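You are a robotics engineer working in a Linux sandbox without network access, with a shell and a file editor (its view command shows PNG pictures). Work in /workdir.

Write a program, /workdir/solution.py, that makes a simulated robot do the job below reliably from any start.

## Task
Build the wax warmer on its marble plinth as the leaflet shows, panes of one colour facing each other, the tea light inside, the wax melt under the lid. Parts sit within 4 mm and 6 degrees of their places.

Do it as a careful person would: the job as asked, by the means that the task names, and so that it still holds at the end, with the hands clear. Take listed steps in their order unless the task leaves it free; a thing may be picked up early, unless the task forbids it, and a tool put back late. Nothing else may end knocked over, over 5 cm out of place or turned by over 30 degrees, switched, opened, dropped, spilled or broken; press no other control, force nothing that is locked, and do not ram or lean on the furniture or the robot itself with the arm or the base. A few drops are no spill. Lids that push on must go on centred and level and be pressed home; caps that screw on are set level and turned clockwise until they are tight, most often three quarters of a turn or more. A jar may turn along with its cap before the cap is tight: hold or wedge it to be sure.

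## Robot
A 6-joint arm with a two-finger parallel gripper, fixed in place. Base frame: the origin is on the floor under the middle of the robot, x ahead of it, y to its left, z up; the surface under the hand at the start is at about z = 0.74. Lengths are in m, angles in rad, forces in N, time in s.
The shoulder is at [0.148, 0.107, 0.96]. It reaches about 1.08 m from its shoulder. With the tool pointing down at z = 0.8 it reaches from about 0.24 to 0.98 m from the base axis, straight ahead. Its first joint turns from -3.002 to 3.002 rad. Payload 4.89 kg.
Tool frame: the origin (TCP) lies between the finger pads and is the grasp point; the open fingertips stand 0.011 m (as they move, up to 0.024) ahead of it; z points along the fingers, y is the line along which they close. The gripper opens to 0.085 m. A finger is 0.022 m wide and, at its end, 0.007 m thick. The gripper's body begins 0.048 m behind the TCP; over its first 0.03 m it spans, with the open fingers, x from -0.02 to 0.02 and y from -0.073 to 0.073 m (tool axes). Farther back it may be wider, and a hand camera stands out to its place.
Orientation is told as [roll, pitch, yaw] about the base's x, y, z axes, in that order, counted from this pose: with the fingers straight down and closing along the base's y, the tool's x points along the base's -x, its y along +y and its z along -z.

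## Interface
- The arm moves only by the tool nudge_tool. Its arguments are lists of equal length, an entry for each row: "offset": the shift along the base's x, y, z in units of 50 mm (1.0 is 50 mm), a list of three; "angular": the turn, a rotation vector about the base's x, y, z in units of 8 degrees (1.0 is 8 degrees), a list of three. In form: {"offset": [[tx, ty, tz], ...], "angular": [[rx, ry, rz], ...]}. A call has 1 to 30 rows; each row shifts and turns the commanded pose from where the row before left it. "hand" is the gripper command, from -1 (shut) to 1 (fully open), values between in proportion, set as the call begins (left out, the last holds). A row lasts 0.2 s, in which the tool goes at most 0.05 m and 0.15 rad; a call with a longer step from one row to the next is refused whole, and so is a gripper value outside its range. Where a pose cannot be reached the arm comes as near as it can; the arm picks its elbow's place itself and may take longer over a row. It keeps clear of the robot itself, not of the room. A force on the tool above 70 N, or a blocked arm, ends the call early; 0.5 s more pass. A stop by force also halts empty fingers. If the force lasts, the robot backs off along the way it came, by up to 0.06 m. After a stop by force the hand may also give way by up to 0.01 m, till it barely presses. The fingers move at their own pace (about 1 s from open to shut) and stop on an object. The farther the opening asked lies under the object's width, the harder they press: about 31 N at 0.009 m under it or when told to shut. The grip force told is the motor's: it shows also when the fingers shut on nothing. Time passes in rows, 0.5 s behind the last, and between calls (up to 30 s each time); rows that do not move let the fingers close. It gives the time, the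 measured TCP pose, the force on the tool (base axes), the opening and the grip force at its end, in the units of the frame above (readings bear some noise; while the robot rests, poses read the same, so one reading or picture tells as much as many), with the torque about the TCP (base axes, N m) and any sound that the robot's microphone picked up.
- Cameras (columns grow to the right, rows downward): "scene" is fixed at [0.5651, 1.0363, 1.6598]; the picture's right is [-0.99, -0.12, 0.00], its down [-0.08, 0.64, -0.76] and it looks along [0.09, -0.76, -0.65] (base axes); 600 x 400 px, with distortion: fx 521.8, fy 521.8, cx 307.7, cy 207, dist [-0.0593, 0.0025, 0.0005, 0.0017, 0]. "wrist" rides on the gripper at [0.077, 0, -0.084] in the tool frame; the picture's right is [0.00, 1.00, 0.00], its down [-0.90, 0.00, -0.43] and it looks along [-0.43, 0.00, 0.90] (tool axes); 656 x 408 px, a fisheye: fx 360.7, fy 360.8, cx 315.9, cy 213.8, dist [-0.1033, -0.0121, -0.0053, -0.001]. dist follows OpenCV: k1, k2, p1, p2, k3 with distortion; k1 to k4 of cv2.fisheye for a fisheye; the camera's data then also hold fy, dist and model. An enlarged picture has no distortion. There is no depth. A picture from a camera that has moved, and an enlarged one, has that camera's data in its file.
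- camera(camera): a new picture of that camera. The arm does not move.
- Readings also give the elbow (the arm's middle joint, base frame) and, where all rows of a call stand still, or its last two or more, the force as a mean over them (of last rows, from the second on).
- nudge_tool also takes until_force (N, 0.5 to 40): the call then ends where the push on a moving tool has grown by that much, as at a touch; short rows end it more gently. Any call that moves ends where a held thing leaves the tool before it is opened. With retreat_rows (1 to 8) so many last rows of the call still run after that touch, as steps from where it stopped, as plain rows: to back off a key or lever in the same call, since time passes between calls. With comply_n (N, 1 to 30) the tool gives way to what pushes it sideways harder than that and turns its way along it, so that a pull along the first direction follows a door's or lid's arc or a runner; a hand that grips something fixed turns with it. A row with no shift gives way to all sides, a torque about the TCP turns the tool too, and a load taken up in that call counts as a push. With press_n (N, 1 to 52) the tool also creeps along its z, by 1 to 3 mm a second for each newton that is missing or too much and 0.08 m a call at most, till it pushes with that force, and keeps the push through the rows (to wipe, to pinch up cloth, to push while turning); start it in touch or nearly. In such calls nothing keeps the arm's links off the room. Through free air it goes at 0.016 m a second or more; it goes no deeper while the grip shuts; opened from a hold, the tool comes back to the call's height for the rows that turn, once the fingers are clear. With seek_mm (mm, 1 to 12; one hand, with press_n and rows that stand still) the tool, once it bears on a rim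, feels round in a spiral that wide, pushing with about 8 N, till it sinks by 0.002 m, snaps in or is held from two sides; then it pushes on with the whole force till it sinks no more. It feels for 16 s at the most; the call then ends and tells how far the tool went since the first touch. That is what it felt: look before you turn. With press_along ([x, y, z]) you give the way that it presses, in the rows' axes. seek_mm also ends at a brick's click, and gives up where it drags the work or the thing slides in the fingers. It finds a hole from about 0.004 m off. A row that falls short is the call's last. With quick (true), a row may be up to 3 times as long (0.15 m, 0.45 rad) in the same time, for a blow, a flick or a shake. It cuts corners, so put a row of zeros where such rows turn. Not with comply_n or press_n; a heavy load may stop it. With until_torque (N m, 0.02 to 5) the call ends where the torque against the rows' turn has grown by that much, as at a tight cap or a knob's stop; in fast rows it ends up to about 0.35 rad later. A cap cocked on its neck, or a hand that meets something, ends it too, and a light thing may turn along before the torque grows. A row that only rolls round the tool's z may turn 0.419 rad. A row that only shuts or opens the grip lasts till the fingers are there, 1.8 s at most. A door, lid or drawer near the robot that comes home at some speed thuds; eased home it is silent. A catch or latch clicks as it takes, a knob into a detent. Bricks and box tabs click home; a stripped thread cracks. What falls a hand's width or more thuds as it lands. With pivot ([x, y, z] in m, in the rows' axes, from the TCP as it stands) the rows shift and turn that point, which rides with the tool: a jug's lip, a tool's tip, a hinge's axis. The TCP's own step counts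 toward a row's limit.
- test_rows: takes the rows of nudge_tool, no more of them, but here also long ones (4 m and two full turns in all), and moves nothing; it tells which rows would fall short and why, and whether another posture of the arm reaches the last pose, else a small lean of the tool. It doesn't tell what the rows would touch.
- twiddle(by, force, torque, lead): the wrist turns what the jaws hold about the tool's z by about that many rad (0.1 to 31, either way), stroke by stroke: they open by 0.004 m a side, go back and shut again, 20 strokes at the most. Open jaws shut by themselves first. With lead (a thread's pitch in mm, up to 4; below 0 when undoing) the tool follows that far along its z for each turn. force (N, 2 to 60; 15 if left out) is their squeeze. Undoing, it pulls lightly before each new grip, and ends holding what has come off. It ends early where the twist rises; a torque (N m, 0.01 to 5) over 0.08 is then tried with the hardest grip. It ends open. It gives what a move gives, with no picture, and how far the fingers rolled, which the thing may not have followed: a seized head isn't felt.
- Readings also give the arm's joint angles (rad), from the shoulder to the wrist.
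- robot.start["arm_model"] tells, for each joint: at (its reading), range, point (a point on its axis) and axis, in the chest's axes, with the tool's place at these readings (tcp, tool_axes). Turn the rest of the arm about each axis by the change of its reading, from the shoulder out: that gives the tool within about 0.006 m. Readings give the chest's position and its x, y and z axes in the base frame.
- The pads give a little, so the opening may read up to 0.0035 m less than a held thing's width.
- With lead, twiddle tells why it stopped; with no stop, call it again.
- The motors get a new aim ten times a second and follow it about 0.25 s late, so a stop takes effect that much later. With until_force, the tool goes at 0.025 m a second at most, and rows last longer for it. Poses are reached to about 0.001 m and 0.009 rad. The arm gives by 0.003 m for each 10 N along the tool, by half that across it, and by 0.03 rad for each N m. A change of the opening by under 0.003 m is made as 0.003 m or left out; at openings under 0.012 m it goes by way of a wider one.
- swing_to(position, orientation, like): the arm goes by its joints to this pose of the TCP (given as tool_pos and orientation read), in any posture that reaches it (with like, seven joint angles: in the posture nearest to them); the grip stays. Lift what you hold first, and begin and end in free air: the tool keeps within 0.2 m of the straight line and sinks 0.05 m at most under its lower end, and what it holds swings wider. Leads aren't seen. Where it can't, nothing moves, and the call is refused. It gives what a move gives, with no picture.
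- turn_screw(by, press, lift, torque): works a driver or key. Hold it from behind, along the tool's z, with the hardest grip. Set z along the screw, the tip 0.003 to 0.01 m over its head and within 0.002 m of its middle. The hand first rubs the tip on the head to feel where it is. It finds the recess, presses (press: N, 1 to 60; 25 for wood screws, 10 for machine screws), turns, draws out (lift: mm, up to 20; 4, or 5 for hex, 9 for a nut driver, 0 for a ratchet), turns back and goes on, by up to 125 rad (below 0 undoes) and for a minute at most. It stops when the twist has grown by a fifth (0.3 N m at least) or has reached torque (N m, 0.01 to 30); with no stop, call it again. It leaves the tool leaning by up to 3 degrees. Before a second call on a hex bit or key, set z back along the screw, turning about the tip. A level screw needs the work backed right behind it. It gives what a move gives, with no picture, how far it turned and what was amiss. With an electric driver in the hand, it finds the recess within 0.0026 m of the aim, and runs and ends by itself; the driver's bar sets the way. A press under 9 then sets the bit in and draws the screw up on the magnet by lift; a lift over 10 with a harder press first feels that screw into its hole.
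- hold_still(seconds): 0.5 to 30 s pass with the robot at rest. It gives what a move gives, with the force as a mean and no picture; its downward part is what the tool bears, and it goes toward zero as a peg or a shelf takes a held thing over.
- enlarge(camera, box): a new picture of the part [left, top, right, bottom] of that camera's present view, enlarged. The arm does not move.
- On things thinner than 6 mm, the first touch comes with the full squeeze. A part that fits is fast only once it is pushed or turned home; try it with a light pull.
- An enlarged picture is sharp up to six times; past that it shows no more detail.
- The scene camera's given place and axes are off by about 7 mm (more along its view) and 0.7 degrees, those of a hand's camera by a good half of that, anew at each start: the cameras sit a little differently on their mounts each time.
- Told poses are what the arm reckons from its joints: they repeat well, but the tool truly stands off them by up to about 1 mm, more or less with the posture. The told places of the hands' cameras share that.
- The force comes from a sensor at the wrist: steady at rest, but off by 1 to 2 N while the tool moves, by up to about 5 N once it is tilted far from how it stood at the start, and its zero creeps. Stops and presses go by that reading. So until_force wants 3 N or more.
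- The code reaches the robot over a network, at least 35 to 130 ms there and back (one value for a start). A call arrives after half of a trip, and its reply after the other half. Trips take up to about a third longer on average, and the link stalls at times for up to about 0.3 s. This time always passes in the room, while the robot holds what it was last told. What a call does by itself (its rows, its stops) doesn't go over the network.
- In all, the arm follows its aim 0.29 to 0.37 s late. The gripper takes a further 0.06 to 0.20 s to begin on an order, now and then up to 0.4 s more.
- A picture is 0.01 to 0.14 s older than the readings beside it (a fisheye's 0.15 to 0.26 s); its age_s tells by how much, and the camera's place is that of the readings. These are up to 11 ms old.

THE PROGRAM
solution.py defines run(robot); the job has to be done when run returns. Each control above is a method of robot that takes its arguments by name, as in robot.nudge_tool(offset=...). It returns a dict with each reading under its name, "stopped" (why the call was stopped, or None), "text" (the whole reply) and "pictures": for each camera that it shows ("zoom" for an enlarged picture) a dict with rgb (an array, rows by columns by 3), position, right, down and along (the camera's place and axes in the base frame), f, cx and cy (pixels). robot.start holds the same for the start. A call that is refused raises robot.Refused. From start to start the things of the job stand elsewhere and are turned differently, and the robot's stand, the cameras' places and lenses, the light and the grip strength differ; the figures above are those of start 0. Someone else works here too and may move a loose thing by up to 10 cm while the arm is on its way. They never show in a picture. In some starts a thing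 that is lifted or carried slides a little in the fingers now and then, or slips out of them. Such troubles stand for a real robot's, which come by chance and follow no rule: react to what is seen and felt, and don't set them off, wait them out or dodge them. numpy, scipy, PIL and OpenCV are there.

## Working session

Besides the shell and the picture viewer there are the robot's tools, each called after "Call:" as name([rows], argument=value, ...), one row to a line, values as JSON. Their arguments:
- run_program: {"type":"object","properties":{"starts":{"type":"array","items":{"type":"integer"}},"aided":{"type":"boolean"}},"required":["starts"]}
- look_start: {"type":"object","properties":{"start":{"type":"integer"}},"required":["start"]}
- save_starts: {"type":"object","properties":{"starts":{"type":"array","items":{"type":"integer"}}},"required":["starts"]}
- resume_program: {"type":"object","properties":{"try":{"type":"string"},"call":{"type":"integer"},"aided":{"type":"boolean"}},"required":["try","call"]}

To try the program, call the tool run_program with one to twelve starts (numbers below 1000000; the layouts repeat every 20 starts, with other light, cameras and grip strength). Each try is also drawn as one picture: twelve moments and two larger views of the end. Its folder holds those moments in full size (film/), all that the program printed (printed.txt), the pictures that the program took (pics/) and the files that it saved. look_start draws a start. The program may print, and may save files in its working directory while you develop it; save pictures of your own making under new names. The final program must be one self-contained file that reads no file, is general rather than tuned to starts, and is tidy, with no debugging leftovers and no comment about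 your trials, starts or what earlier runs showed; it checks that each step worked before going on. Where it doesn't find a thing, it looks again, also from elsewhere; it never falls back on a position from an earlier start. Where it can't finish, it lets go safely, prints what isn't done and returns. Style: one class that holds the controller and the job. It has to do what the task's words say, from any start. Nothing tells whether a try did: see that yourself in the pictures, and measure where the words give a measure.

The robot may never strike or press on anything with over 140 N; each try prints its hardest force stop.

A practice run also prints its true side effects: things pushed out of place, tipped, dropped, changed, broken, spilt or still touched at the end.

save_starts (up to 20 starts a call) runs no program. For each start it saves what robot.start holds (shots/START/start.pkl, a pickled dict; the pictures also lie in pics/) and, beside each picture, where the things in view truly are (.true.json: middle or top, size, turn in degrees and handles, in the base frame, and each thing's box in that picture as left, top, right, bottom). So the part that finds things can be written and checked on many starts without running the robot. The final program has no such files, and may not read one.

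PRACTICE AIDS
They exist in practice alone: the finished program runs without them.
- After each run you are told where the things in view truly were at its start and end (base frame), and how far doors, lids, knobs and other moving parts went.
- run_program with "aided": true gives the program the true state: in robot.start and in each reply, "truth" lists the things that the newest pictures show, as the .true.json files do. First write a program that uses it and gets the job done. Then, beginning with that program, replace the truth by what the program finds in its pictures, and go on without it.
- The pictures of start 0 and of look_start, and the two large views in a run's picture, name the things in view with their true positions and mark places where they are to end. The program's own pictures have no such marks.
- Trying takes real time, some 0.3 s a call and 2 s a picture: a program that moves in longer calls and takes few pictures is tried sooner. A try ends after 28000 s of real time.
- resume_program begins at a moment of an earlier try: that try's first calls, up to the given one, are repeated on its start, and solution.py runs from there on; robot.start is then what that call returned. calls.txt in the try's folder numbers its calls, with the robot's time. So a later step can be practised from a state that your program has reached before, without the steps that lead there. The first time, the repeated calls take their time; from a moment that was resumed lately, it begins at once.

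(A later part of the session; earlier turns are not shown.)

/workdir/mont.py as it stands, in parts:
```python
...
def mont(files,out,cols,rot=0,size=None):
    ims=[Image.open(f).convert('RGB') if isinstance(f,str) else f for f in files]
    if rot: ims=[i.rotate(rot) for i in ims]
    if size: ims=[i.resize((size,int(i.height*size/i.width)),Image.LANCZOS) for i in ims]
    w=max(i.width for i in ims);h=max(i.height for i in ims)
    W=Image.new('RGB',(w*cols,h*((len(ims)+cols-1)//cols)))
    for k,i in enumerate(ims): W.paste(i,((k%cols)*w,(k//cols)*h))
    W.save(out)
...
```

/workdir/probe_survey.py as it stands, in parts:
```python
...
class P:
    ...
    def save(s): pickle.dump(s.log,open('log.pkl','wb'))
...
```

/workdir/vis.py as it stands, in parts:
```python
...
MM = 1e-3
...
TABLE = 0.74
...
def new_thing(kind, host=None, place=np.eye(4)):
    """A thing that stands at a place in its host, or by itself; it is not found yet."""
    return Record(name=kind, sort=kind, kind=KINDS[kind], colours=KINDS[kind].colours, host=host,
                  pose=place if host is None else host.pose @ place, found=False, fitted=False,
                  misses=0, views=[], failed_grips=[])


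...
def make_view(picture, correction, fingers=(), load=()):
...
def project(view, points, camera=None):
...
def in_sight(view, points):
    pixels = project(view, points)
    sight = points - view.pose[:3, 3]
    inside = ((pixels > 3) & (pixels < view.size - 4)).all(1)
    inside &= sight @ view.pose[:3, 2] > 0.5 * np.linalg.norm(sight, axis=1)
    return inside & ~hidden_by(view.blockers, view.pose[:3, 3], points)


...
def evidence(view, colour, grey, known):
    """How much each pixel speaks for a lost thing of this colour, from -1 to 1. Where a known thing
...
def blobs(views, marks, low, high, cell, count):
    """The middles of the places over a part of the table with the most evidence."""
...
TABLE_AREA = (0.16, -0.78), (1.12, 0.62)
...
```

```bash
cd /workdir && sed -n 420,640p src/c_job.py
```

```text
                    best, least = (like, grip, step), cost
        if best is None:
            return None
        part.pose = part.pose @ best[0]
        return best[1:]

    # ---- handling

    def spot(self, part):
        """Measures a part from where the hand hovers. Tells whether it is there."""
        view = self.close_up(part, part.host or part)
        if part.views:
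            self.unblock([view], part)
            return agreement([view], part.kind.edges, part.pose, 1.5 * MM)[0] > 0.4
        if part.host:
            rack = self.measure([view], part.host, (8, 8, 0, 0, 0, 4))
            if rack is None:
                return False
            self.relocate(part.host, rack.pose)
            result = self.measure([view], part, (2, 2, 0, 2, 2, 3))
        else:
            result = self.measure([view], part, (10, 10, 0, 0, 0, 5 if part.kind.sides else 0))
        if result is None or (not part.host and self.tint([view], part, result.pose) < 0.25):
            return False
        part.pose = level(*result.pose[:3, 3], yaw_of(result.pose))
        return True

    def approach(self, step):
        """Hovers over the part with open fingers. Gives the grip, and the step for which it serves:
        the given one, or one that first stands the part up."""
        part = step.part
        usual, slanted = GRIPS[part.sort]
        for _ in range(3):
            choice = (self.choose_grip(part, usual, [step])
                      or self.choose_grip(part, usual + slanted, self.rests_for(part)))
            if choice is None:
                part.found = False
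                raise RuntimeError(f"the hand cannot get at the {part.name}")
            grip, expected = choice[0], part.pose
            self.set_opening(self.gap_for(part, grip))
            self.travel(self.hover_for(part, grip, part.pose @ grip.pose))
            if not self.spot(part):
                part.found = False
                raise RuntimeError(f"the {part.name} is not where it was")
            if apart(part.pose, expected) < 8 * MM:
                break
        return choice

    def take(self, part, grip):
        part.failed_grips.append(grip)
        grasp = part.pose @ grip.pose
        hover = self.hover_for(part, grip, grasp)
        self.settle(hover, within=0.6 * MM)
        touched = self.feel(grasp, 5, stride=4 * MM)
        if not touched or np.linalg.norm(self.hand[:3, 3] - grasp[:3, 3]) < 2.5 * MM:
            self.set_opening(max(grip.width - 12 * MM, 0))
            if abs(self.opening - grip.width) < min(4 * MM, grip.width / 2):
                dx, _, dz = (inverse(self.hand) @ grasp)[:3, 3]
                self.held, self.grip, self.in_hand = part, grip, shift(dx, 0, dz) @ inverse(grip.pose)
                top = part.host.pose[2, 3] + part.host.kind.size[2] if part.host else part.pose[2, 3]
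                lift = within_reach(shift(z=top - part.pose[2, 3] + 25 * MM) @ self.aim)
                part.host, part.misses, part.views = None, 0, []
                if not self.feel(lift, 20, stride=5 * MM):
                    part.failed_grips = []
                    return
                self.glide(grasp, stride=5 * MM)
                self.held = None
            self.set_opening(self.gap_for(part, grip))
        self.glide(hover, stride=10 * MM)
        part.found = False
        raise RuntimeError(f"the fingers could not take the {part.name}")

    def measure_hold(self, view):
        """Measures how the part sits in the fingers. It may have slid or turned, but a small change
        in height or tilt is more likely the fit's own error."""
        part, grip = self.held, self.grip
        spin = 1 if part.kind.sides else 0

        def measured(along, down, tilt):
            spread = (1, along, down, tilt, spin, spin) if grip.edgewise else (along, 1, down, spin, tilt, spin)
            return self.measure([view], part, spread, grip.tips)

        result, turned = measured(8, 22, 1), measured(12, 22, 20)
        if turned and tilt_of(inverse(part.pose) @ turned.pose) > 4.5 * DEG and (
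                not result or turned.quality > result.quality + 0.05):
            result = turned
        elif result and np.abs((inverse(part.pose) @ result.pose)[:3, 3]).max() < 2 * MM:
            result = measured(2, 0, 1.5 if part.kind.size[2] > 50 * MM else 0) or result
        if result:
            self.in_hand, part.pose = inverse(self.hand) @ result.pose, result.pose

    def measure_site(self, view, step):
        """Measures what the part goes into; panes and the frame go by the tops of the posts, too."""
        host = step.host
        posts = self.posts if host is self.plinth and step.part.sort in ("pane", "top frame") else []
        edges = np.vstack([host.kind.edges] + [placed(inverse(host.pose) @ post.pose, POST_TOP) for post in posts])
        self.unblock([view], host, *posts)
        result = fit([view], edges, host.pose, (4, 4, 0, 0, 0, 1.5 if host.kind.sides else 0))
        if result.quality > 0.45 and result.points >= 25:
            self.relocate(host, result.pose)
            return True
        return False

    def lower(self, step, seat):
        """Lowers the held part into the seat by feel. Tells whether it went in; if not, lifts it again."""
        part = self.held

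        def hand_at(height, sideways=0.0):
            return shift(z=height) @ seat @ shift(y=sideways) @ inverse(self.in_hand)

        self.settle(hand_at(step.depth + 2.5 * MM), self.in_hand[:3, 3])
        touched = False
        if part.sort == "pane" and step.host is self.plinth:
            # A wiggle draws a leaning post's groove over the pane's edge.
            entered = step.depth - 10 * MM
            touched = self.feel(hand_at(entered), 4)
            if not touched:
                self.glide(*(hand_at(entered, way * MM) for way in (1.8, -1.8, 0)), stride=2 * MM)
                touched = self.feel(hand_at(8 * MM), 5, stride=4 * MM)
        if not touched:
            self.feel(hand_at(-4 * MM), 10 if part.sort == "post" else 4, stride=1.5 * MM)
        height = part.pose[2, 3] - seat[2, 3]
        # A round part drops the last bit, where the fingertips meet the rim of its seat.
        tips = moved(self.hand, [0, 0, -tip_length(self.opening)])[2] - part.pose[2, 3]
        drop = 0 if part.kind.sides else max(0, step.depth - tips + PAD * math.sin(tilt_of(self.hand)))
        if height < max(2.5 * MM, step.depth / 10, 6 * MM * (step.host is None)) + drop:
            return True
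        self.glide(shift(z=step.depth + 6 * MM - height) @ self.aim, stride=6 * MM)
        return False

    def put(self, step):
        """Carries the held part to its seat, puts it in and lets go."""
        part, grip = self.held, self.grip
        spin = self.choose_spin(step, grip)[1]
        for nudges in (NUDGES[:1], NUDGES[:1], NUDGES):
            seat = seat_of(step) @ spin
            above = shift(z=step.depth + 25 * MM) @ seat @ inverse(self.in_hand)
            self.travel(within_reach(above @ shift(0 if part.kind.sides else 25 * MM)))
            site = moved(seat, spots(35, step.depth / MM)[:, :3])
            view = self.picture(np.vstack([box_points(body(part), 30 * MM), site]))
            self.measure_hold(view)
            if step.host and not self.measure_site(view, step):
                self.find([self.plinth if step.host.fitted else step.host], rounds=1)
            elif any(self.lower(step, seat_of(step) @ shift(*nudge) @ spin) for nudge in nudges):
                break
        else:
            raise RuntimeError(f"the {part.name} does not go in")
        part.host, part.pose = step.host, seat_of(step) @ spin
        self.let_go()

    def let_go(self):
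        part, self.held = self.held, None
        self.set_opening(self.grip.width + 9 * MM)
        self.glide(self.hover_for(part, self.grip, self.aim), stride=8 * MM, rest=2)

    def is_seated(self, step):
        """Looks whether a part that has just been let go sits in its place."""
        part = step.part
        if part.sort == "pane":
            self.glide(within_reach(shift(z=25 * MM) @ self.aim @ shift(y=20 * MM)), rest=2)
        result = self.measure([self.close_up(part)], part, (3, 3, 4, 4, 4, 4) if part.kind.sides else (4, 4, 0, 0, 0, 0))
        return result is not None and lies_at(part, result.pose, seat_of(step), 3.5 * MM, 5.5 * DEG)

    def install(self, step):
        """Builds one part in and checks it, going back to whatever went wrong."""
        part = step.part
        for _ in range(10):
            try:
                if self.held:
                    self.set_down()
                if not part.found:
                    self.look_for(step)
                if part.host is step.host:
                    return
                grip, goal = self.approach(step)
                self.take(part, grip)
                self.put(goal)
                if goal is step:
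                    if self.is_seated(step):
                        return
                    part.found, part.host, part.misses = False, None, 1
            except RuntimeError as trouble:
                print(f"Trying again: {trouble}.")
        raise RuntimeError(f"the {part.name} could not be built in")

    def set_down(self):
        """Stands the held part in a free place."""
        rests = [(self.choose_spin(rest, self.grip)[0], rest) for rest in self.rests_for(self.held)]
        cost, rest = min(rests, key=lambda option: option[0], default=(math.inf, None))
        if cost == math.inf:
            raise RuntimeError(f"there is no place to put the {self.held.name} down")
        self.put(rest)

    def withdraw(self):
        """Lets go of whatever is still held, on the table, and takes the hand away."""
        for place in self.table_places:
            if self.held and distance_to(self.obstacles(), place[None, :3, 3])[0] > 0.05:
                self.travel(within_reach(shift(z=0.03) @ place @ inverse(self.in_hand)))
                self.feel(shift(z=-0.06) @ self.aim, 5, stride=4 * MM)
                self.let_go()
        self.glide(within_reach(shift(z=0.08) @ self.aim), within_reach(shift(z=0.08) @ self.aim, 0.12))

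    def work(self):
        try:
            self.get_bearings()
            for step in self.steps():
                self.install(step)
                step.part.fitted = True
        except (RuntimeError, self.robot.Refused) as trouble:
            missing = [step.part.name for step in self.steps() if not step.part.fitted]
            print(f"Stopped: {trouble}. Not built in: {', '.join(missing)}.")
        try:
            self.withdraw()
        except (RuntimeError, self.robot.Refused) as trouble:
            print(f"The hand could not be taken away: {trouble}.")


def run(robot):
    Builder(robot).work()
```

```bash
cd /workdir && cat src/b_vision.py
```

```text
# ------------------------------------------------------------------ vision
# A view is a picture with its camera's pose and lens, and the boxes that stand
# in the way of the camera: the fingers, their load and other things.

CELL = 2 * MM


def make_view(picture, correction, fingers=(), load=()):
    axes = np.column_stack([picture["right"], picture["down"], picture["along"]])
    told = shift(*picture["position"])
    told[:3, :3] = Rotation.from_matrix(axes).as_matrix()
    logs = np.log(picture["rgb"].astype(np.float32) + 14)
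    mixing = np.array([[1 / 3, 1, 0], [1 / 3, -1, 0.7], [1 / 3, 0, -0.7]], np.float32)
    return Record(rgb=picture["rgb"], smooth_rgb=cv2.blur(picture["rgb"], (3, 3)), image=logs @ mixing, fields={},
                  told=told, pose=told @ correction, fingers=list(fingers), load=list(load), blockers=list(fingers),
                  focal=np.array([picture["f"], picture.get("fy", picture["f"])]),
                  centre=np.array([picture["cx"], picture["cy"]]), size=np.array(picture["rgb"].shape[1::-1]),
                  fisheye=picture["dist"] if picture.get("model") == "fisheye" else None)


def project(view, points, camera=None):
    camera = view.pose if camera is None else camera
    local = (points - camera[:3, 3]) @ camera[:3, :3]
    if view.fisheye is None:
        return local[..., :2] / np.maximum(local[..., 2:], 1e-6) * view.focal + view.centre
    radius = np.linalg.norm(local[..., :2], axis=-1, keepdims=True) + 1e-12
    angle = np.minimum(np.arctan2(radius, local[..., 2:]), 1.25)
    bent = angle * (1 + angle ** 2 * np.polyval(view.fisheye[::-1], angle ** 2))
    return local[..., :2] / radius * bent * view.focal + view.centre


def in_sight(view, points):
    pixels = project(view, points)
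    sight = points - view.pose[:3, 3]
    inside = ((pixels > 3) & (pixels < view.size - 4)).all(1)
    inside &= sight @ view.pose[:3, 2] > 0.5 * np.linalg.norm(sight, axis=1)
    return inside & ~hidden_by(view.blockers, view.pose[:3, 3], points)


def showing(view, edges, pose):
    """The rows of an edge model that the view shows when the thing is at pose."""
    sight = moved(inverse(pose), view.pose[:3, 3]) - edges[:, :3]
    a, b = (sight * edges[:, 6:9]).sum(1) > 0, (sight * edges[:, 9:12]).sum(1) > 0
    edges = edges[(a ^ b) | (a & b & (edges[:, 12] > 0))]
    return edges[in_sight(view, moved(pose, edges[:, :3]))]


def outline(view, edges, pose):
    """Pixels of the edge points, and the unit normals of the edges there."""
    pixels = project(view, moved(pose, edges[:, :3]))
    along = project(view, moved(pose, edges[:, :3] + 1e-4 * edges[:, 3:6])) - pixels
    along /= np.linalg.norm(along, axis=1, keepdims=True) + 1e-12
    return pixels, along[:, ::-1] * [-1, 1]


def pixel_size(view, pose):
    """About how wide a pixel is at the thing, in m."""
    return abs((pose[:3, 3] - view.pose[:3, 3]) @ view.pose[:3, 2]) / view.focal[0]


def edge_field(image, blur, faint=0.05):
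    """Edge directions as doubled angles; their length nears 1 for any step clearly above faint."""
    smooth = cv2.GaussianBlur(image, (0, 0), blur)
    gx, gy = (cv2.Sobel(smooth, cv2.CV_32F, *order, scale=2.5 * blur / 8) for order in ((1, 0), (0, 1)))
    xx, xy, yy = (gx * gx).sum(2), (gx * gy).sum(2), (gy * gy).sum(2)
    return np.dstack([xx - yy, 2 * xy]) / (xx + yy + faint ** 2)[..., None]


def chroma(rgb):
    logs = np.log(np.asarray(rgb, np.float32) + 2)
    return logs[..., :2] - logs[..., 1:]


def table_grey(view):
    """The camera's colour cast, from the greys of a picture of the table."""
    smooth = cv2.blur(view.rgb, (5, 5))[::4, ::4]
    tints = chroma(smooth)
    return np.median(tints[(np.linalg.norm(tints, axis=2) < 0.25) & (smooth.mean(2) > 50)], axis=0)


def has_colour(rgb, colour, grey):
    middle, leeway = COLOURS[colour]
    return np.linalg.norm((chroma(rgb) - grey - middle) / leeway, axis=-1) < 1


def alike(colour, other):
    """Whether the one colour may be taken for the other."""
    (a, a_leeway), (b, b_leeway) = np.array(COLOURS[colour]), np.array(COLOURS[other])
    return np.linalg.norm((a - b) / (a_leeway + b_leeway)) < 1


def colour_share(views, points, colour, grey):
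    """How many of the points that are in sight have the colour."""
    hits = []
    for view in views:
        u, v = np.round(project(view, points[in_sight(view, points)])).astype(int).T
        hits.extend(has_colour(view.smooth_rgb[v, u], colour, grey))
    return float(np.mean(hits)) if len(hits) > 3 else None


def make_plan(views, low, high):
    """A grid over a part of the table, on which the views are laid over each other."""
    x, y = (np.arange(a, b + 4 * CELL, CELL) for a, b in zip(low, high))
    return Record(views=views, x=x[:len(x) // 4 * 4], y=y[:len(y) // 4 * 4], fields={})


def plan_field(plan, z):
    """The edges on the level plane at z (rows along y), as a mean that favours the steep views."""
    if z not in plan.fields:
        x, y = np.meshgrid(plan.x.reshape(-1, 4).mean(1), plan.y.reshape(-1, 4).mean(1))
        points = np.dstack([x, y, np.full_like(x, z)])
        total, weights = 0, 0.02
        for view in plan.views:
            sight = view.pose[:3, 3] - points
            seen = in_sight(view, points.reshape(-1, 3)).reshape(x.shape)
            weight = cv2.erode(seen * (sight[..., 2] / np.linalg.norm(sight, axis=2)) ** 4, np.ones((3, 3)))
            weight, pixels = (cv2.resize(a.astype(np.float32), None, fx=4, fy=4)
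                              for a in (weight, project(view, points)))
            blur = max(0.3, 0.4 * CELL * view.focal[0] / max(view.pose[2, 3] - z, 0.05))
            flat = cv2.remap(cv2.GaussianBlur(view.image, (0, 0), blur), pixels, None, cv2.INTER_LINEAR)
            total, weights = total + edge_field(flat, 0.9) * weight[..., None], weights + weight
        plan.fields[z] = total / weights[..., None]
    return plan.fields[z]


def scan(plan, edges, yaws, count, z=TABLE):
    """The best places of a level thing by its level upper edges: (score, pose), best first."""
    edges = edges[(edges[:, 8] > 0.6) & (np.abs(edges[:, 5]) < 0.1)]
    heights = np.round(edges[:, 2] / (2 * MM)) * 2 * MM
    radius = int(np.linalg.norm(edges[:, :2], axis=1).max() / CELL) + 2
    best, best_yaw = -1.0, 0.0
    for yaw in yaws:
        score = 0
        for height in np.unique(heights):
            rows = placed(turn(z=yaw), edges[heights == height])
            u, v = (np.round(rows[:, :2] / CELL).astype(int) + radius).T
            normal = 2 * np.arctan2(rows[:, 3], -rows[:, 4])
            kernel = np.zeros((2, 2 * radius + 1, 2 * radius + 1), np.float32)
            np.add.at(kernel, (slice(None), v, u), [np.cos(normal), np.sin(normal)])
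            field = plan_field(plan, round(z + height, 3))
            score = score + sum(cv2.filter2D(field[..., k], -1, kernel[k], borderType=cv2.BORDER_CONSTANT)
                                for k in range(2)) / len(edges)
        best, best_yaw = np.maximum(best, score), np.where(score > best, yaw, best_yaw)
    v, u = np.nonzero((best == cv2.dilate(best, np.ones((15, 15)))) & (best > 0.12))
    order = np.argsort(-best[v, u])[:count]
    return [(float(best[i, j]), level(plan.x[j], plan.y[i], z, best_yaw[i, j])) for i, j in zip(v[order], u[order])]


def edge_points(view, edges, pose, reach):
    """For each edge point the nearest clear edge in the picture: pixels, normals, which were found."""
    pixels, normals = outline(view, edges, pose)
    steps = np.arange(-reach - 1.5, reach + 1.6, 0.5)
    across = np.array([-1.5, 0, 1.5])[:, None, None, None] * (normals[:, ::-1] * [-1, 1])[:, None]
    samples = pixels[:, None] + steps[:, None] * normals[:, None] + across
    if "smooth" not in view.fields:
        view.fields["smooth"] = cv2.GaussianBlur(view.image, (0, 0), 0.8)
    profiles = np.stack([map_coordinates(view.fields["smooth"][..., c], [samples[..., 1], samples[..., 0]],
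                                         order=1, mode="nearest").mean(0) for c in range(3)], -1)
    strength = np.linalg.norm(profiles[:, 4:] - profiles[:, :-4], axis=2)
    before, here, after = strength[:, :-2], strength[:, 1:-1], strength[:, 2:]
    offsets = steps[3:-3] + 0.25 * (before - after) / np.minimum(before - 2 * here + after, -1e-9)
    peaks = (here >= before) & (here > after) & (here > 0.03)
    merit = np.where(peaks, np.sqrt(here) * np.exp(-(steps[3:-3] / reach) ** 2), 0)
    pick = np.arange(len(pixels)), merit.argmax(1)
    found = merit[pick] > 0
    return pixels + np.where(found, offsets[pick], 0)[:, None] * normals, normals, found


def agreement(views, edges, pose, within):
    """The share of the edge points in sight that lie on an edge of the pictures, and their number."""
    hits = []
    for view in views:
        rows = showing(view, edges, pose)
        if len(rows):
            leeway = max(within / pixel_size(view, pose @ shift(*rows[:, :3].mean(0))), 0.8)
            pixels, normals = outline(view, rows, pose)
            targets, _, found = edge_points(view, rows, pose, leeway + 1)
            aligned = field_at(view, 1.2, pixels, normals) > 0.1
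            hits.append(found & aligned & (np.linalg.norm(targets - pixels, axis=1) < leeway))
    hits = np.concatenate(hits) if hits else np.zeros(0)
    return (float(hits.mean()) if len(hits) else 0.0), len(hits)


def field_at(view, blur, pixels, normals):
    """How well the picture's edges at the pixels run the way the model's do, from -1 to 1."""
    if blur not in view.fields:
        view.fields[blur] = edge_field(view.image, blur)
    u, v = np.moveaxis(np.clip(np.round(pixels), 0, view.size - 1).astype(int), -1, 0)
    field = view.fields[blur][v, u]
    x, y = normals[..., 0], normals[..., 1]
    return field[..., 0] * (x * x - y * y) + field[..., 1] * 2 * x * y


def rough_fits(views, edges, start, spread, pivot, count, grain):
    """The likeliest of a cloud of twists about the pivot, each within the spread (m, rad) of start."""
    random = np.random.default_rng(0)
    frame = start @ shift(*pivot)
    shown = [(view, showing(view, edges, start)) for view in views]
    shown = [(view, rows[::max(1, len(rows) // 120)]) for view, rows in shown if len(rows)]
    if not shown:
        return [np.zeros(6)]

    def scores(twists, detail):
        turns = Rotation.from_rotvec(twists[:, 3:]).as_matrix()
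        total = 0
        for view, rows in shown:
            points = np.einsum("kij,nj->kni", turns, rows[:, :3] - pivot) + twists[:, None, :3]
            blur = 1.2 * 2 ** np.clip(round(math.log2(grain * detail / pixel_size(view, frame) / 1.2)), 0, 3)
            normals = outline(view, rows, start)[1]
            total = total + field_at(view, blur, project(view, moved(frame, points)), normals).sum(1)
        return total

    twists = random.uniform(-1, 1, (5000, 6)) * spread
    twists[:1000] *= 0.35
    twists[0] = 0
    seeds = twists[np.argsort(-scores(twists, 0.6 * MM))[:40]]
    for scale, detail in ((0.15, 0.5 * MM), (0.08, 0.3 * MM), (0.04, 0.2 * MM), (0.02, 0.15 * MM)):
        cloud = seeds[:, None] + random.normal(0, scale, (len(seeds), 60, 6)) * spread
        cloud[:, 0] = seeds
        marks = scores(cloud.reshape(-1, 6), detail).reshape(len(seeds), -1)
        order = np.argsort(-marks.max(1))[:max(count, len(seeds) * 2 // 3)]
        seeds = cloud[order, marks.argmax(1)[order]]
    return list(seeds[:count])


def fit(views, edges, start, spread, pivot=(0, 0, 0), count=3, grain=1):
    """Fits an edge model to the views, near start. The spread tells how far it may lie off in its
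    own axes, as three shifts in mm and three turns about the pivot in degrees."""
    spread = np.asarray(spread, float) * [MM, MM, MM, DEG, DEG, DEG]
    leeway = np.maximum(spread / 2, 1e-6)
    pivot = np.asarray(pivot, float)

    def pose_at(six):
        return start @ shift(*pivot) @ twist(six) @ shift(*-pivot)

    results = []
    for six in rough_fits(views, edges, start, spread, pivot, count, grain):
        for reach in (0.8 * MM, 0.5 * MM, 0.35 * MM):
            pose, matches = pose_at(six), []
            for view in views:
                rows = showing(view, edges, pose)
                if len(rows):
                    size = pixel_size(view, pose @ shift(*rows[:, :3].mean(0)))
                    targets, normals, found = edge_points(view, rows, pose, max(grain * reach / size, 2))
                    matches.append((view, rows[found, :3], targets[found], normals[found],
                                    max(0.6, 0.3 * grain * reach / size)))

            def residuals(x):
                at = pose_at(x)
                misses = [((project(view, moved(at, points)) - targets) * normals).sum(1) / noise
                          for view, points, targets, normals, noise in matches]
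                softened = [np.sign(miss) * np.sqrt(np.log1p(miss ** 2)) for miss in misses]
                return np.concatenate(softened + [x / leeway])

            six = least_squares(residuals, six, x_scale=leeway, max_nfev=8).x
        quality, points = agreement(views, edges, pose_at(six), grain * 0.3 * MM)
        results.append(Record(pose=pose_at(six), quality=quality, points=points))
    return max(results, key=lambda result: result.quality)


def evidence(view, colour, grey, known):
    """How much each pixel speaks for a lost thing of this colour, from -1 to 1. Where a known thing
    may hide it or be taken for it, a pixel says little."""
    brightness = view.smooth_rgb.mean(2)
    match = has_colour(view.smooth_rgb, colour, grey) & (brightness > 12)
    if alike(colour, "pale"):
        match &= brightness > 1.12 * cv2.medianBlur(brightness.astype(np.uint8), 151)
    marks = np.where(match, 1.0, -1.0).astype(np.float32)
    covers = [(view.fingers + view.load, True)]
    covers += [(body(thing), any(alike(colour, other) for other in thing.colours)) for thing in known]
    for boxes, confusing in covers:
        for pose, half in boxes:
            points = box_points([(pose, half + 2 * MM)], 30 * MM)
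            points = points[(points - view.pose[:3, 3]) @ view.pose[:3, 2] > 20 * MM]
            if len(points) > 2:
                hull = cv2.convexHull(np.round(project(view, points)).astype(np.int32))
                covered = cv2.fillConvexPoly(np.zeros(marks.shape, np.uint8), hull, 1) > 0
                marks[covered] = np.clip(marks[covered], -0.2, 0.2 if confusing else 1)
    return cv2.copyMakeBorder(cv2.GaussianBlur(marks, (0, 0), 1.5), 1, 1, 1, 1, cv2.BORDER_CONSTANT, value=0)


def votes(views, marks, points):
    """The evidence for the points, summed over the views."""
    total = 0
    for view, picture in zip(views, marks):
        u, v = np.moveaxis(np.clip(project(view, points) + 1.5, 0, view.size + 1).astype(int), -1, 0)
        total = total + picture[v, u]
    return total


def blobs(views, marks, low, high, cell, count):
    """The middles of the places over a part of the table with the most evidence."""
    axes = [np.arange(a, b, cell) for a, b in zip((*low, TABLE + 2 * MM), (*high, TABLE + 0.19))]
    grid = np.stack(np.meshgrid(*axes, indexing="ij"), -1)
    weight = np.maximum(votes(views, marks, grid) - 1.05, 0) ** 2
    found = []
    for _ in range(count):
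        density = gaussian_filter(weight, 12 * MM / cell, mode="constant")
        if density.max() <= 0:
            break
        near = np.linalg.norm(grid - grid[np.unravel_index(density.argmax(), density.shape)], axis=-1) < 0.07
        found.append(np.average(grid[near], axis=0, weights=weight[near] + 1e-9))
        weight[near] = 0
    return found


def tumbled_poses(views, marks, kind, near, boxes, count):
    """The poses near a point, turned in any way, that best explain the evidence."""
    random = np.random.default_rng(0)
    middle = np.array([0, 0, kind.size[2] / 2])
    model = 0.93 * (kind.edges[random.permutation(len(kind.edges))[:90], :3] - middle)
    boxes = [each for each in boxes if apart(each[0], shift(*near)) < 0.2]

    def scores(turns, places):
        points = np.einsum("kij,nj->kni", turns.as_matrix(), model) + places[:, None]
        some = points[:, :16].reshape(-1, 3)
        buried = (distance_to(boxes, some) < -3 * MM) | (some[:, 2] < TABLE - 2 * MM)
        return votes(views, marks, points).mean(1) / len(views) - buried.reshape(len(places), -1).mean(1)

    turns, places = Rotation.from_quat(random.normal(size=(6000, 4))), near + random.normal(0, 9 * MM, (6000, 3))
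    best = np.argsort(-scores(turns, places))[:50]
    for scale in (1, 0.7, 0.5, 0.35, 0.25, 0.15, 0.1):
        parents = np.repeat(best, 50)
        noise = random.normal(0, scale, (len(parents), 6)) * (np.arange(len(parents)) % 50 > 0)[:, None]
        turns = Rotation.from_rotvec(noise[:, 3:] * 14 * DEG) * turns[parents]
        places = places[parents] + noise[:, :3] * 7 * MM
        result = scores(turns, places).reshape(-1, 50)
        best = (50 * np.arange(len(result)) + result.argmax(1))[np.argsort(-result.max(1))]
    return [shift(*places[k]) @ turn(*turns[k].as_rotvec()) @ shift(*-middle) for k in best[:count]]


def calibrate(views, edges, pose):
    """The camera's true pose against its told one, from views of a level thing near pose."""
    x = np.zeros(9)

    def thing(x):
        return pose @ level(x[6], x[7], 0, x[8])

    matches = []
    for view in views:
        own = fit([view], edges, pose, (12, 12, 10, 1.5, 1.5, 4))
        if own.quality > 0.45:
            rows = showing(view, edges, own.pose)
            targets, normals, found = edge_points(view, rows, own.pose, 2.5)
            matches.append((view, rows[found, :3], targets[found], normals[found]))
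    if len(matches) < max(4, len(views) - 1):
        return None

    def residuals(x):
        misses = [((project(view, moved(thing(x), points), view.told @ twist(x)) - targets) * normals).sum(1)
                  for view, points, targets, normals in matches]
        return np.concatenate(misses + [x[:3] / (4 * MM), x[3:6] / (0.5 * DEG)])

    for scale in (10, 3, 0.7):
        solved = least_squares(residuals, x, loss="cauchy", f_scale=scale, x_scale=MM)
        x = solved.x
    return Record(correction=twist(x), pose=thing(x), miss=float(np.median(np.abs(solved.fun))))
```

```bash
cd /workdir && cat src/z_dev.py src/p3.py; ls runs/015_start20; for s in 20 21 25; do echo == $s; grep -E "DROP|around|TRUTH|search|fail|not |no " runs/015_start$s/log.txt | cut -c1-220 | head -30; done
```

```text
# ======== development only
import pickle, time, traceback
from PIL import Image
LOG = []; SHOTS = []; B = [None]
def six(p): return np.r_[p[:3,3]*1000,np.degrees(Rotation.from_matrix(p[:3,:3]).as_rotvec())].round(1).tolist()
def note(*a): LOG.append('%6.1f '%B[0].reply['time']+' '.join(str(x) for x in a))
def overlay(view,edges,pose,col=(0,255,255)):
    im=view.rgb.copy(); rows=showing(view,edges,pose)
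    if len(rows):
        for u,v in project(view,moved(pose,rows[:,:3])): cv2.circle(im,(int(round(u*8)),int(round(v*8))),7,col,-1,cv2.LINE_AA,3)
    return im
_fit=fit
def fit(views,edges,start,spread,*a,**k):
    r=_fit(views,edges,start,spread,*a,**k)
    n=len(SHOTS); SHOTS.append(0)
    note('  fit#%d'%n,len(edges),list(spread),'d',six(inverse(start)@r.pose),'q %.2f n %d'%(r.quality,r.points))
    Image.fromarray(overlay(views[0],edges,r.pose)).save('fit%03d.jpg'%n,quality=88)
    return r
def _wrap(name,after=None):
    f=getattr(Builder,name)
    def g(self,*a,**k):
        lab=[getattr(x,'name',None) or getattr(getattr(x,'part',None),'name',None) for x in a]
        if not after: note(name,*[l for l in lab if l])
        t=time.process_time()
        try: r=f(self,*a,**k)
        except RuntimeError as e:
            note(name,'RAISES',e); raise
        if after: note(' ',name,*[l for l in lab if l],after(self,a,r),'cpu %.1f'%(time.process_time()-t))
        return r
    setattr(Builder,name,g)
for _n in ('install','approach','take','put','find','survey','search','look_for','set_down','withdraw'): _wrap(_n)
_wrap('seek',lambda s,a,r:(a[1].found,six(a[1].pose)))
_wrap('calibrate_camera',lambda s,a,r:(r,six(s.correction),six(s.plinth.pose)))
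_wrap('settle',lambda s,a,r:six(inverse(a[0]@shift(*(a[1] if len(a)>1 else (0,0,0))))@s.hand@shift(*(a[1] if len(a)>1 else (0,0,0)))))
_wrap('feel',lambda s,a,r:(r,'left',six(inverse(a[0])@s.hand)[:3],'F',s.reply['wrist_force'],s.reply['moment']))
_wrap('travel',lambda s,a,r:six(s.hand))
_wrap('set_opening',lambda s,a,r:(round(a[0],4),s.opening,s.reply['grip_force']))
_wrap('is_seated',lambda s,a,r:r)
_wrap('spot',lambda s,a,r:(r,six(a[0].pose)))
_wrap('measure_hold',lambda s,a,r:(r,six(s.in_hand)))
_read=Builder.read
def read(self,reply):
    _read(self,reply); B[0]=self
    if reply['stopped'] and 'force' not in reply['stopped']: note(reply['text'].replace('\n',' | ')[-300:])
    if reply['stopped'] and 'force' not in reply['stopped']: note('STOP',reply['stopped'],six(self.hand))
    if 'hud' in reply['text'] or 'ound' in reply['text']: note('SOUND',[l for l in reply['text'].split('\n') if 'hud' in l or 'ound' in l])
Builder.read=read
_run=run
def run(robot):
    try: _run(robot)
    except Exception:
        LOG.append(traceback.format_exc()); print(traceback.format_exc()[-600:])
    open('log.txt','w').write('\n'.join(LOG)+'\n')

_wrap('lower',lambda s,a,r:r)
_wrap('choose_grip',lambda s,a,r:r and (round(r[0].width,3),six(r[0].pose),r[1].host and r[1].host.name))
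_wrap('look_for',lambda s,a,r:(six(middle_of(a[0].part)),'tilt %.0f'%np.degrees(tilt_of(a[0].part.pose)),a[0].part.host and a[0].part.host.name))

# ---- probe: practise the recovery by letting go of parts in mid-carry
DROP_P=0.45
RNG=[None]; TODO=set(); TRUTH=[]
_work0=Builder.work
def _work(self):
    RNG[0]=np.random.default_rng(int(abs(self.robot.start['pictures']['wrist']['rgb'].astype(int).sum()))%100000)
    for t in self.loose+self.posts+self.panes:
        if RNG[0].random()<DROP_P: TODO.add(id(t))
    _work0(self)
Builder.work=_work
_travel0=Builder.travel
def _travel(self,goal):
    if not self.held or id(self.held) not in TODO: return _travel0(self,goal)
    part=self.held; TODO.discard(id(part))
    got=[]; n0=len(LOG)
    self.send=lambda steps,rest=0,**o: got.extend(steps)
    try: _travel0(self,goal)
    finally: del self.send
    del LOG[n0:]
    n=int(RNG[0].integers(0,max(1,len(got)-3)))
    if n: self.send(got[:n])
    self.send(got[n:n+2],hand=float(2*(self.grip.width+8*MM)/0.085-1))
    note('DROP',part.name,n,len(got),six(self.hand))
    self.send([],rest=4,hand=float(max(-1,2*(self.grip.width-12*MM)/0.085-1)))
    raise RuntimeError('drop did not happen')
Builder.travel=_travel
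_search0=Builder.search; _around0=Builder.look_around; CLOSE=[]
def _around(self,point,size):
    v=_around0(self,point,size); CLOSE.append((point,v)); note('  around',(point*1000).round(),len(v)); return v
Builder.look_around=_around
def slim(v): return Record(**{k:x for k,x in vars(v).items() if k not in('fields','image','smooth_rgb')})
NS=[0]
def _search(self,step,views):
    del CLOSE[:]; part=step.part; was=part.pose.copy()
    key=part.name.split()[-1]
    truth=self.robot.camera(camera='scene').get('truth',[])
    try: _search0(self,step,views)
    finally:
        truth=truth+self.robot.camera(camera='wrist').get('truth',[])
        c={tuple(t['centre']):(t['tilt'],t['yaw']) for t in truth if part.name in t['name'] or (key in('post','lid') and t['name'].endswith(key))}
        note('TRUTH',part.name,c)
        pickle.dump(dict(name=part.name,k=[i for i,s in enumerate(self.steps()) if s.part is part][0],was=was,truth=c,views=[slim(v) for v in views],close=[(p,[slim(v) for v in vs]) for p,vs in CLOSE],grey=self.grey,
            things=[(t.name,t.pose.copy(),t.found and t is not part,t.colours) for t in self.things],result=part.pose if part.found else None),open('search%02d.pkl'%NS[0],'wb')); NS[0]+=1
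Builder.search=_search
calls.txt
film
film.png
fit000.jpg
fit001.jpg
fit002.jpg
fit003.jpg
fit004.jpg
fit005.jpg
fit006.jpg
fit007.jpg
fit008.jpg
fit009.jpg
fit010.jpg
fit011.jpg
fit012.jpg
fit013.jpg
fit014.jpg
fit015.jpg
fit016.jpg
fit017.jpg
fit018.jpg
fit019.jpg
fit020.jpg
fit021.jpg
fit022.jpg
fit023.jpg
fit024.jpg
fit025.jpg
fit026.jpg
fit027.jpg
fit028.jpg
fit029.jpg
fit030.jpg
fit031.jpg
fit032.jpg
fit033.jpg
fit034.jpg
fit035.jpg
fit036.jpg
fit037.jpg
fit038.jpg
fit039.jpg
fit040.jpg
fit041.jpg
fit042.jpg
fit043.jpg
fit044.jpg
fit045.jpg
fit046.jpg
fit047.jpg
fit048.jpg
fit049.jpg
fit050.jpg
fit051.jpg
fit052.jpg
fit053.jpg
fit054.jpg
fit055.jpg
fit056.jpg
fit057.jpg
fit058.jpg
log.txt
pics
printed.txt
search00.pkl
search01.pkl
search02.pkl
search03.pkl
search04.pkl
search05.pkl
search06.pkl
search07.pkl
search08.pkl
solution.py
== 20
  75.7 DROP candle cup 7 15 [705.8, -70.0, 899.3, -0.1, -0.1, -23.7]
 186.4 DROP post 9 13 [657.9, 27.1, 984.8, -0.0, -0.1, -17.5]
 205.6 search post
 219.7   around [ 361. -145.  761.] 4
 234.2 travel RAISES there is no clear way for the arm
 234.2 search RAISES there is no clear way for the arm
 234.2 TRUTH post {(0.799, 0.057, 0.81): (0, -96.0), (0.794, 0.009, 0.81): (0, -96.0), (0.657, 0.028, 0.81): (0, -107.0), (0.842, 0.004, 0.81): (0, -96.0)}
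 234.2 look_for RAISES there is no clear way for the arm
 234.2 look_for RAISES there is no clear way for the arm
 253.9 search post
 259.0 travel RAISES there is no clear way for the arm
 259.0 search RAISES there is no clear way for the arm
 259.0 TRUTH post {(0.799, 0.057, 0.81): (0, -96.0), (0.794, 0.009, 0.81): (0, -96.0), (0.657, 0.028, 0.81): (0, -107.0), (0.842, 0.004, 0.81): (0, -96.0)}
 259.0 look_for RAISES there is no clear way for the arm
 259.0 look_for RAISES there is no clear way for the arm
 278.4 search post
 283.0 travel RAISES there is no clear way for the arm
 283.0 search RAISES there is no clear way for the arm
 283.0 TRUTH post {(0.799, 0.057, 0.81): (0, -96.0), (0.794, 0.009, 0.81): (0, -96.0), (0.657, 0.028, 0.81): (0, -107.0), (0.842, 0.004, 0.81): (0, -96.0)}
 283.0 look_for RAISES there is no clear way for the arm
 283.0 look_for RAISES there is no clear way for the arm
 302.8 search post
 316.9   around [ 362. -146.  761.] 4
 331.3 travel RAISES there is no clear way for the arm
 331.3 search RAISES there is no clear way for the arm
 331.3 TRUTH post {(0.799, 0.057, 0.81): (0, -96.0), (0.794, 0.009, 0.81): (0, -96.0), (0.657, 0.028, 0.81): (0, -107.0), (0.842, 0.004, 0.81): (0, -96.0)}
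 331.3 look_for RAISES there is no clear way for the arm
 331.3 look_for RAISES there is no clear way for the arm
 350.6 search post
 355.6 travel RAISES there is no clear way for the arm
== 21
 109.0 DROP tea light 10 17 [778.3, -81.8, 888.3, 0.3, 0.0, 4.8]
 184.2 DROP post 4 15 [667.2, 73.9, 1018.9, 0.1, 0.2, 14.4]
 203.1 search post
 217.6   around [ 334. -155.  765.] 4
 231.7 travel RAISES there is no clear way for the arm
 231.7 search RAISES there is no clear way for the arm
 231.7 TRUTH post {(0.548, 0.081, 0.81): (0, -73.0), (0.562, 0.035, 0.81): (0, -73.0), (0.58, 0.101, 0.817): (16, -75.0), (0.608, 0.049, 0.81): (0, -73.0), (0.578, 0.065, 0.755): (0, -73.0)}
 231.7 look_for RAISES there is no clear way for the arm
 231.7 look_for RAISES there is no clear way for the arm
 251.0 search post
 256.1 travel RAISES there is no clear way for the arm
 256.1 search RAISES there is no clear way for the arm
 256.1 TRUTH post {(0.548, 0.081, 0.81): (0, -73.0), (0.562, 0.035, 0.81): (0, -73.0), (0.58, 0.101, 0.817): (16, -75.0), (0.608, 0.049, 0.81): (0, -73.0), (0.578, 0.065, 0.755): (0, -73.0)}
 256.1 look_for RAISES there is no clear way for the arm
 256.1 look_for RAISES there is no clear way for the arm
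 275.2 search post
 279.9 travel RAISES there is no clear way for the arm
 279.9 search RAISES there is no clear way for the arm
 279.9 TRUTH post {(0.548, 0.081, 0.81): (0, -73.0), (0.562, 0.035, 0.81): (0, -73.0), (0.58, 0.101, 0.817): (16, -75.0), (0.608, 0.049, 0.81): (0, -73.0), (0.578, 0.065, 0.755): (0, -73.0)}
 279.9 look_for RAISES there is no clear way for the arm
 279.9 look_for RAISES there is no clear way for the arm
 299.2 search post
 313.8   around [ 336. -156.  764.] 4
 328.2 travel RAISES there is no clear way for the arm
 328.2 search RAISES there is no clear way for the arm
 328.2 TRUTH post {(0.548, 0.081, 0.81): (0, -73.0), (0.562, 0.035, 0.81): (0, -73.0), (0.58, 0.101, 0.817): (16, -75.0), (0.608, 0.049, 0.81): (0, -73.0), (0.578, 0.065, 0.755): (0, -73.0)}
 328.2 look_for RAISES there is no clear way for the arm
 328.2 look_for RAISES there is no clear way for the arm
 347.4 search post
 352.5 travel RAISES there is no clear way for the arm
== 25
 137.9 DROP post 3 15 [659.4, -12.5, 1018.2, 0.2, 0.0, 11.4]
 158.1 search post
 158.1 travel RAISES there is no clear way for the arm
 158.1 search RAISES there is no clear way for the arm
 158.1 TRUTH post {(0.577, -0.009, 0.81): (0, -77.0), (0.588, -0.056, 0.81): (0, -77.0), (0.624, 0.001, 0.81): (0, -71.0), (0.635, -0.046, 0.81): (0, -77.0)}
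 158.1 look_for RAISES there is no clear way for the arm
 158.1 look_for RAISES there is no clear way for the arm
 177.3 search post
 190.6   around [ 340. -166.  770.] 4
 205.1 travel RAISES there is no clear way for the arm
 205.1 search RAISES there is no clear way for the arm
 205.1 TRUTH post {(0.577, -0.009, 0.81): (0, -77.0), (0.588, -0.056, 0.81): (0, -77.0), (0.624, 0.001, 0.81): (0, -71.0), (0.635, -0.046, 0.81): (0, -77.0), (0.606, -0.027, 0.755): (0, -77.0)}
 205.1 look_for RAISES there is no clear way for the arm
 205.1 look_for RAISES there is no clear way for the arm
 224.4 search post
 229.3 travel RAISES there is no clear way for the arm
 229.3 search RAISES there is no clear way for the arm
 229.3 TRUTH post {(0.577, -0.009, 0.81): (0, -77.0), (0.588, -0.056, 0.81): (0, -77.0), (0.624, 0.001, 0.81): (0, -71.0), (0.635, -0.046, 0.81): (0, -77.0), (0.606, -0.027, 0.755): (0, -77.0)}
 229.3 look_for RAISES there is no clear way for the arm
 229.3 look_for RAISES there is no clear way for the arm
 248.6 search post
 248.6 travel RAISES there is no clear way for the arm
 248.6 search RAISES there is no clear way for the arm
 248.6 TRUTH post {(0.577, -0.009, 0.81): (0, -77.0), (0.588, -0.056, 0.81): (0, -77.0), (0.624, 0.001, 0.81): (0, -71.0), (0.635, -0.046, 0.81): (0, -77.0)}
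 248.6 look_for RAISES there is no clear way for the arm
 248.6 look_for RAISES there is no clear way for the arm
 268.1 search post
 281.3   around [ 340. -167.  772.] 4
 295.7 travel RAISES there is no clear way for the arm
 295.7 search RAISES there is no clear way for the arm
```

```bash
cd /workdir && cat mont.py && cat > t14.py <<'E'
import sys,pickle,numpy as np,cv2
from vis import *
from PIL import Image
def fat(v):
    p=dict(rgb=v.rgb,right=[1,0,0],down=[0,1,0],along=[0,0,1],position=[0,0,0],f=1,cx=0,cy=0)
    w=make_view(p,np.eye(4)); 
    for k,x in vars(v).items(): setattr(w,k,x)
    return w
def load(f):
    d=pickle.load(open(f,'rb'))
    d['views']=[fat(v) for v in d['views']]; d['close']=[(p,[fat(v) for v in vs]) for p,vs in d['close']]
    ts=[]
    for name,pose,found,col in d['things']:
        t=new_thing('pane' if name.endswith('pane') else name); t.name=name;t.pose=pose;t.found=found;t.colours=col; ts.append(t)
    d['things']=ts
    return d
if __name__=='__main__':
    d=load(sys.argv[1]); known=[t for t in d['things'] if t.found]
    col=[t for t in d['things'] if t.name==d['name']][0].colours[0]
    print(d['name'],d['truth'],[(t.name,t.pose[:3,3].round(3).tolist()) for t in known if t.host is None][:10])
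    marks=[evidence(v,col,d['grey'],known) for v in d['views']]
    print(blobs(d['views'],marks,*TABLE_AREA,7*MM,3))
    ims=[np.hstack([v.rgb,np.dstack([((m[1:-1,1:-1]+1)*127).astype(np.uint8)]*3)]) for v,m in zip(d['views'],marks)]
    im=np.vstack([np.hstack(ims[i:i+2]) for i in (0,2,4)])
    Image.fromarray(im).resize((1800,int(1800*im.shape[0]/im.shape[1]))).save('m.png')
E
python t14.py runs/015_start25/search00.pkl
```

```text
import sys
from PIL import Image
def mont(files,out,cols,rot=0,size=None):
    ims=[Image.open(f).convert('RGB') if isinstance(f,str) else f for f in files]
    if rot: ims=[i.rotate(rot) for i in ims]
    if size: ims=[i.resize((size,int(i.height*size/i.width)),Image.LANCZOS) for i in ims]
    w=max(i.width for i in ims);h=max(i.height for i in ims)
    W=Image.new('RGB',(w*cols,h*((len(ims)+cols-1)//cols)))
    for k,i in enumerate(ims): W.paste(i,((k%cols)*w,(k//cols)*h))
    W.save(out)
if __name__=='__main__':
    mont(sys.argv[3:],sys.argv[1],int(sys.argv[2]))
post {(0.577, -0.009, 0.81): (0, -77.0), (0.588, -0.056, 0.81): (0, -77.0), (0.624, 0.001, 0.81): (0, -71.0), (0.635, -0.046, 0.81): (0, -77.0)} [('plinth', [0.828, -0.137, 0.74]), ('leaflet', [0.987, -0.1, 0.74]), ('post block', [0.607, -0.028, 0.74]), ('pane stand', [0.766, -0.336, 0.74]), ('top frame', [0.636, 0.144, 0.74]), ('candle cup', [0.828, -0.138, 0.762]), ('tea light', [0.828, -0.138, 0.776]), ('wax melt', [0.502, -0.586, 0.74]), ('melting dish', [0.792, -0.494, 0.74]), ('lid', [0.562, 0.32, 0.74])]
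[array([ 0.28707472, -0.03664126,  0.7648465 ]), array([0.29711205, 0.11521884, 0.78028677]), array([0.44580463, 0.54429806, 0.76910458])]
```

View /workdir/m.png

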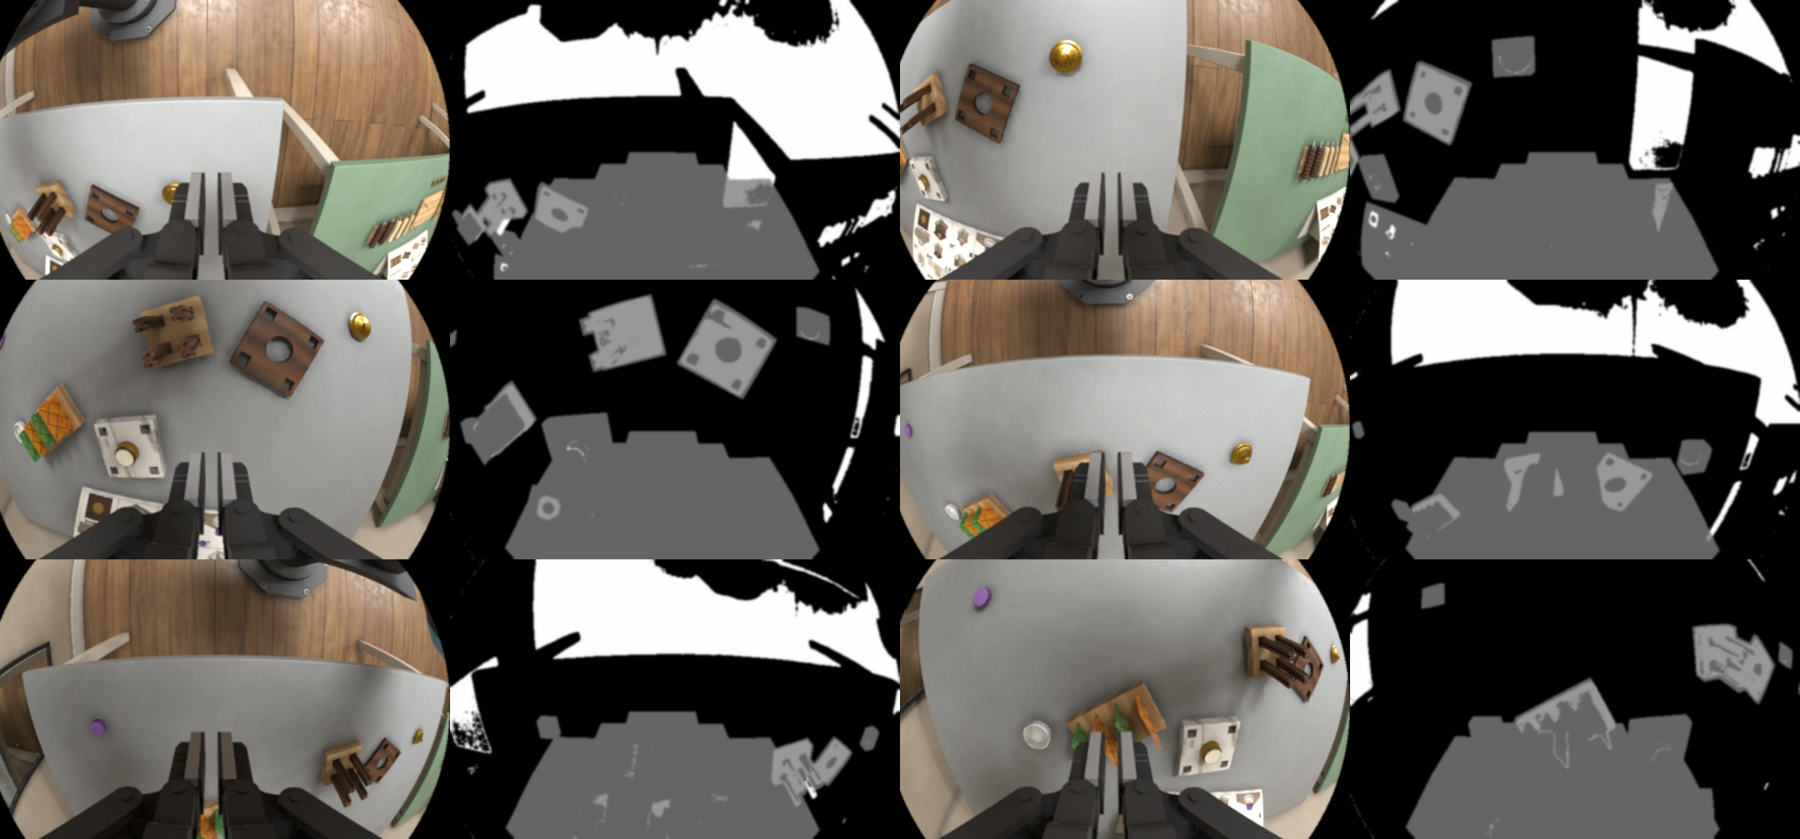

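```bash
cd /workdir && python - <<'E'
import json,glob
d=json.load(open(glob.glob('shots/0/pics/*scene*.true.json')[0]))
print(json.dumps(d)[:600])
print([t['name'] for t in (d if isinstance(d,list) else d['things'])])
E
cat > t15.py <<'E'
from t14 import *
import glob
ims=[]
for s in (20,21,23,24,25,29,30,33):
    f=sorted(glob.glob(f'runs/015_start{s}/search00.pkl'))
    if not f: continue
    d=load(f[0])
    x,y=np.meshgrid(np.arange(0.1,1.4,0.005),np.arange(-1.0,0.8,0.005),indexing='ij')
    P=np.dstack([x,y,0*x+TABLE]).reshape(-1,3); tot=np.zeros((len(P),3));w=np.zeros(len(P))
    for v in d['views']:
        v.blockers=v.fingers
        ok=in_sight(v,P); u,vv=np.round(project(v,P[ok])).astype(int).T
        tot[ok]+=v.rgb[vv,u]; w[ok]+=1
    im=(tot/np.maximum(w,1)[:,None]).reshape(*x.shape,3).astype(np.uint8)
    im[::20,::2]=255; im[::2,::20]=255
    ims.append(Image.fromarray(im))
from mont import mont
mont(ims,'m.png',4,size=450)
E
python t15.py
```

```text
{"time_s": 0.0, "things": [{"name": "marble plinth", "centre": [0.599, -0.003, 0.754], "size": [0.128, 0.128, 0.028], "yaw": -107.0, "tilt": 0, "foot_top_z": [0.74, 0.768], "box": [319, 188, 382, 237]}, {"name": "grooved post", "centre": [0.799, 0.057, 0.81], "size": [0.018, 0.018, 0.124], "yaw": -96.0, "tilt": 0, "foot_top_z": [0.748, 0.872], "box": [264, 184, 276, 220]}, {"name": "grooved post", "centre": [0.794, 0.009, 0.81], "size": [0.018, 0.018, 0.124], "yaw": -96.0, "tilt": 0, "foot_top_z": [0.748, 0.872], "box": [270, 172, 281, 208]}, {"name": "grooved post", "centre": [0.847, 0.052, 0
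['marble plinth', 'grooved post', 'grooved post', 'grooved post', 'grooved post', 'orange pane', 'green pane', 'orange pane', 'green pane', 'top frame', 'candle cup', 'cream tea light', 'melting dish', 'wax melt', 'pierced lid', 'pane stand']
```

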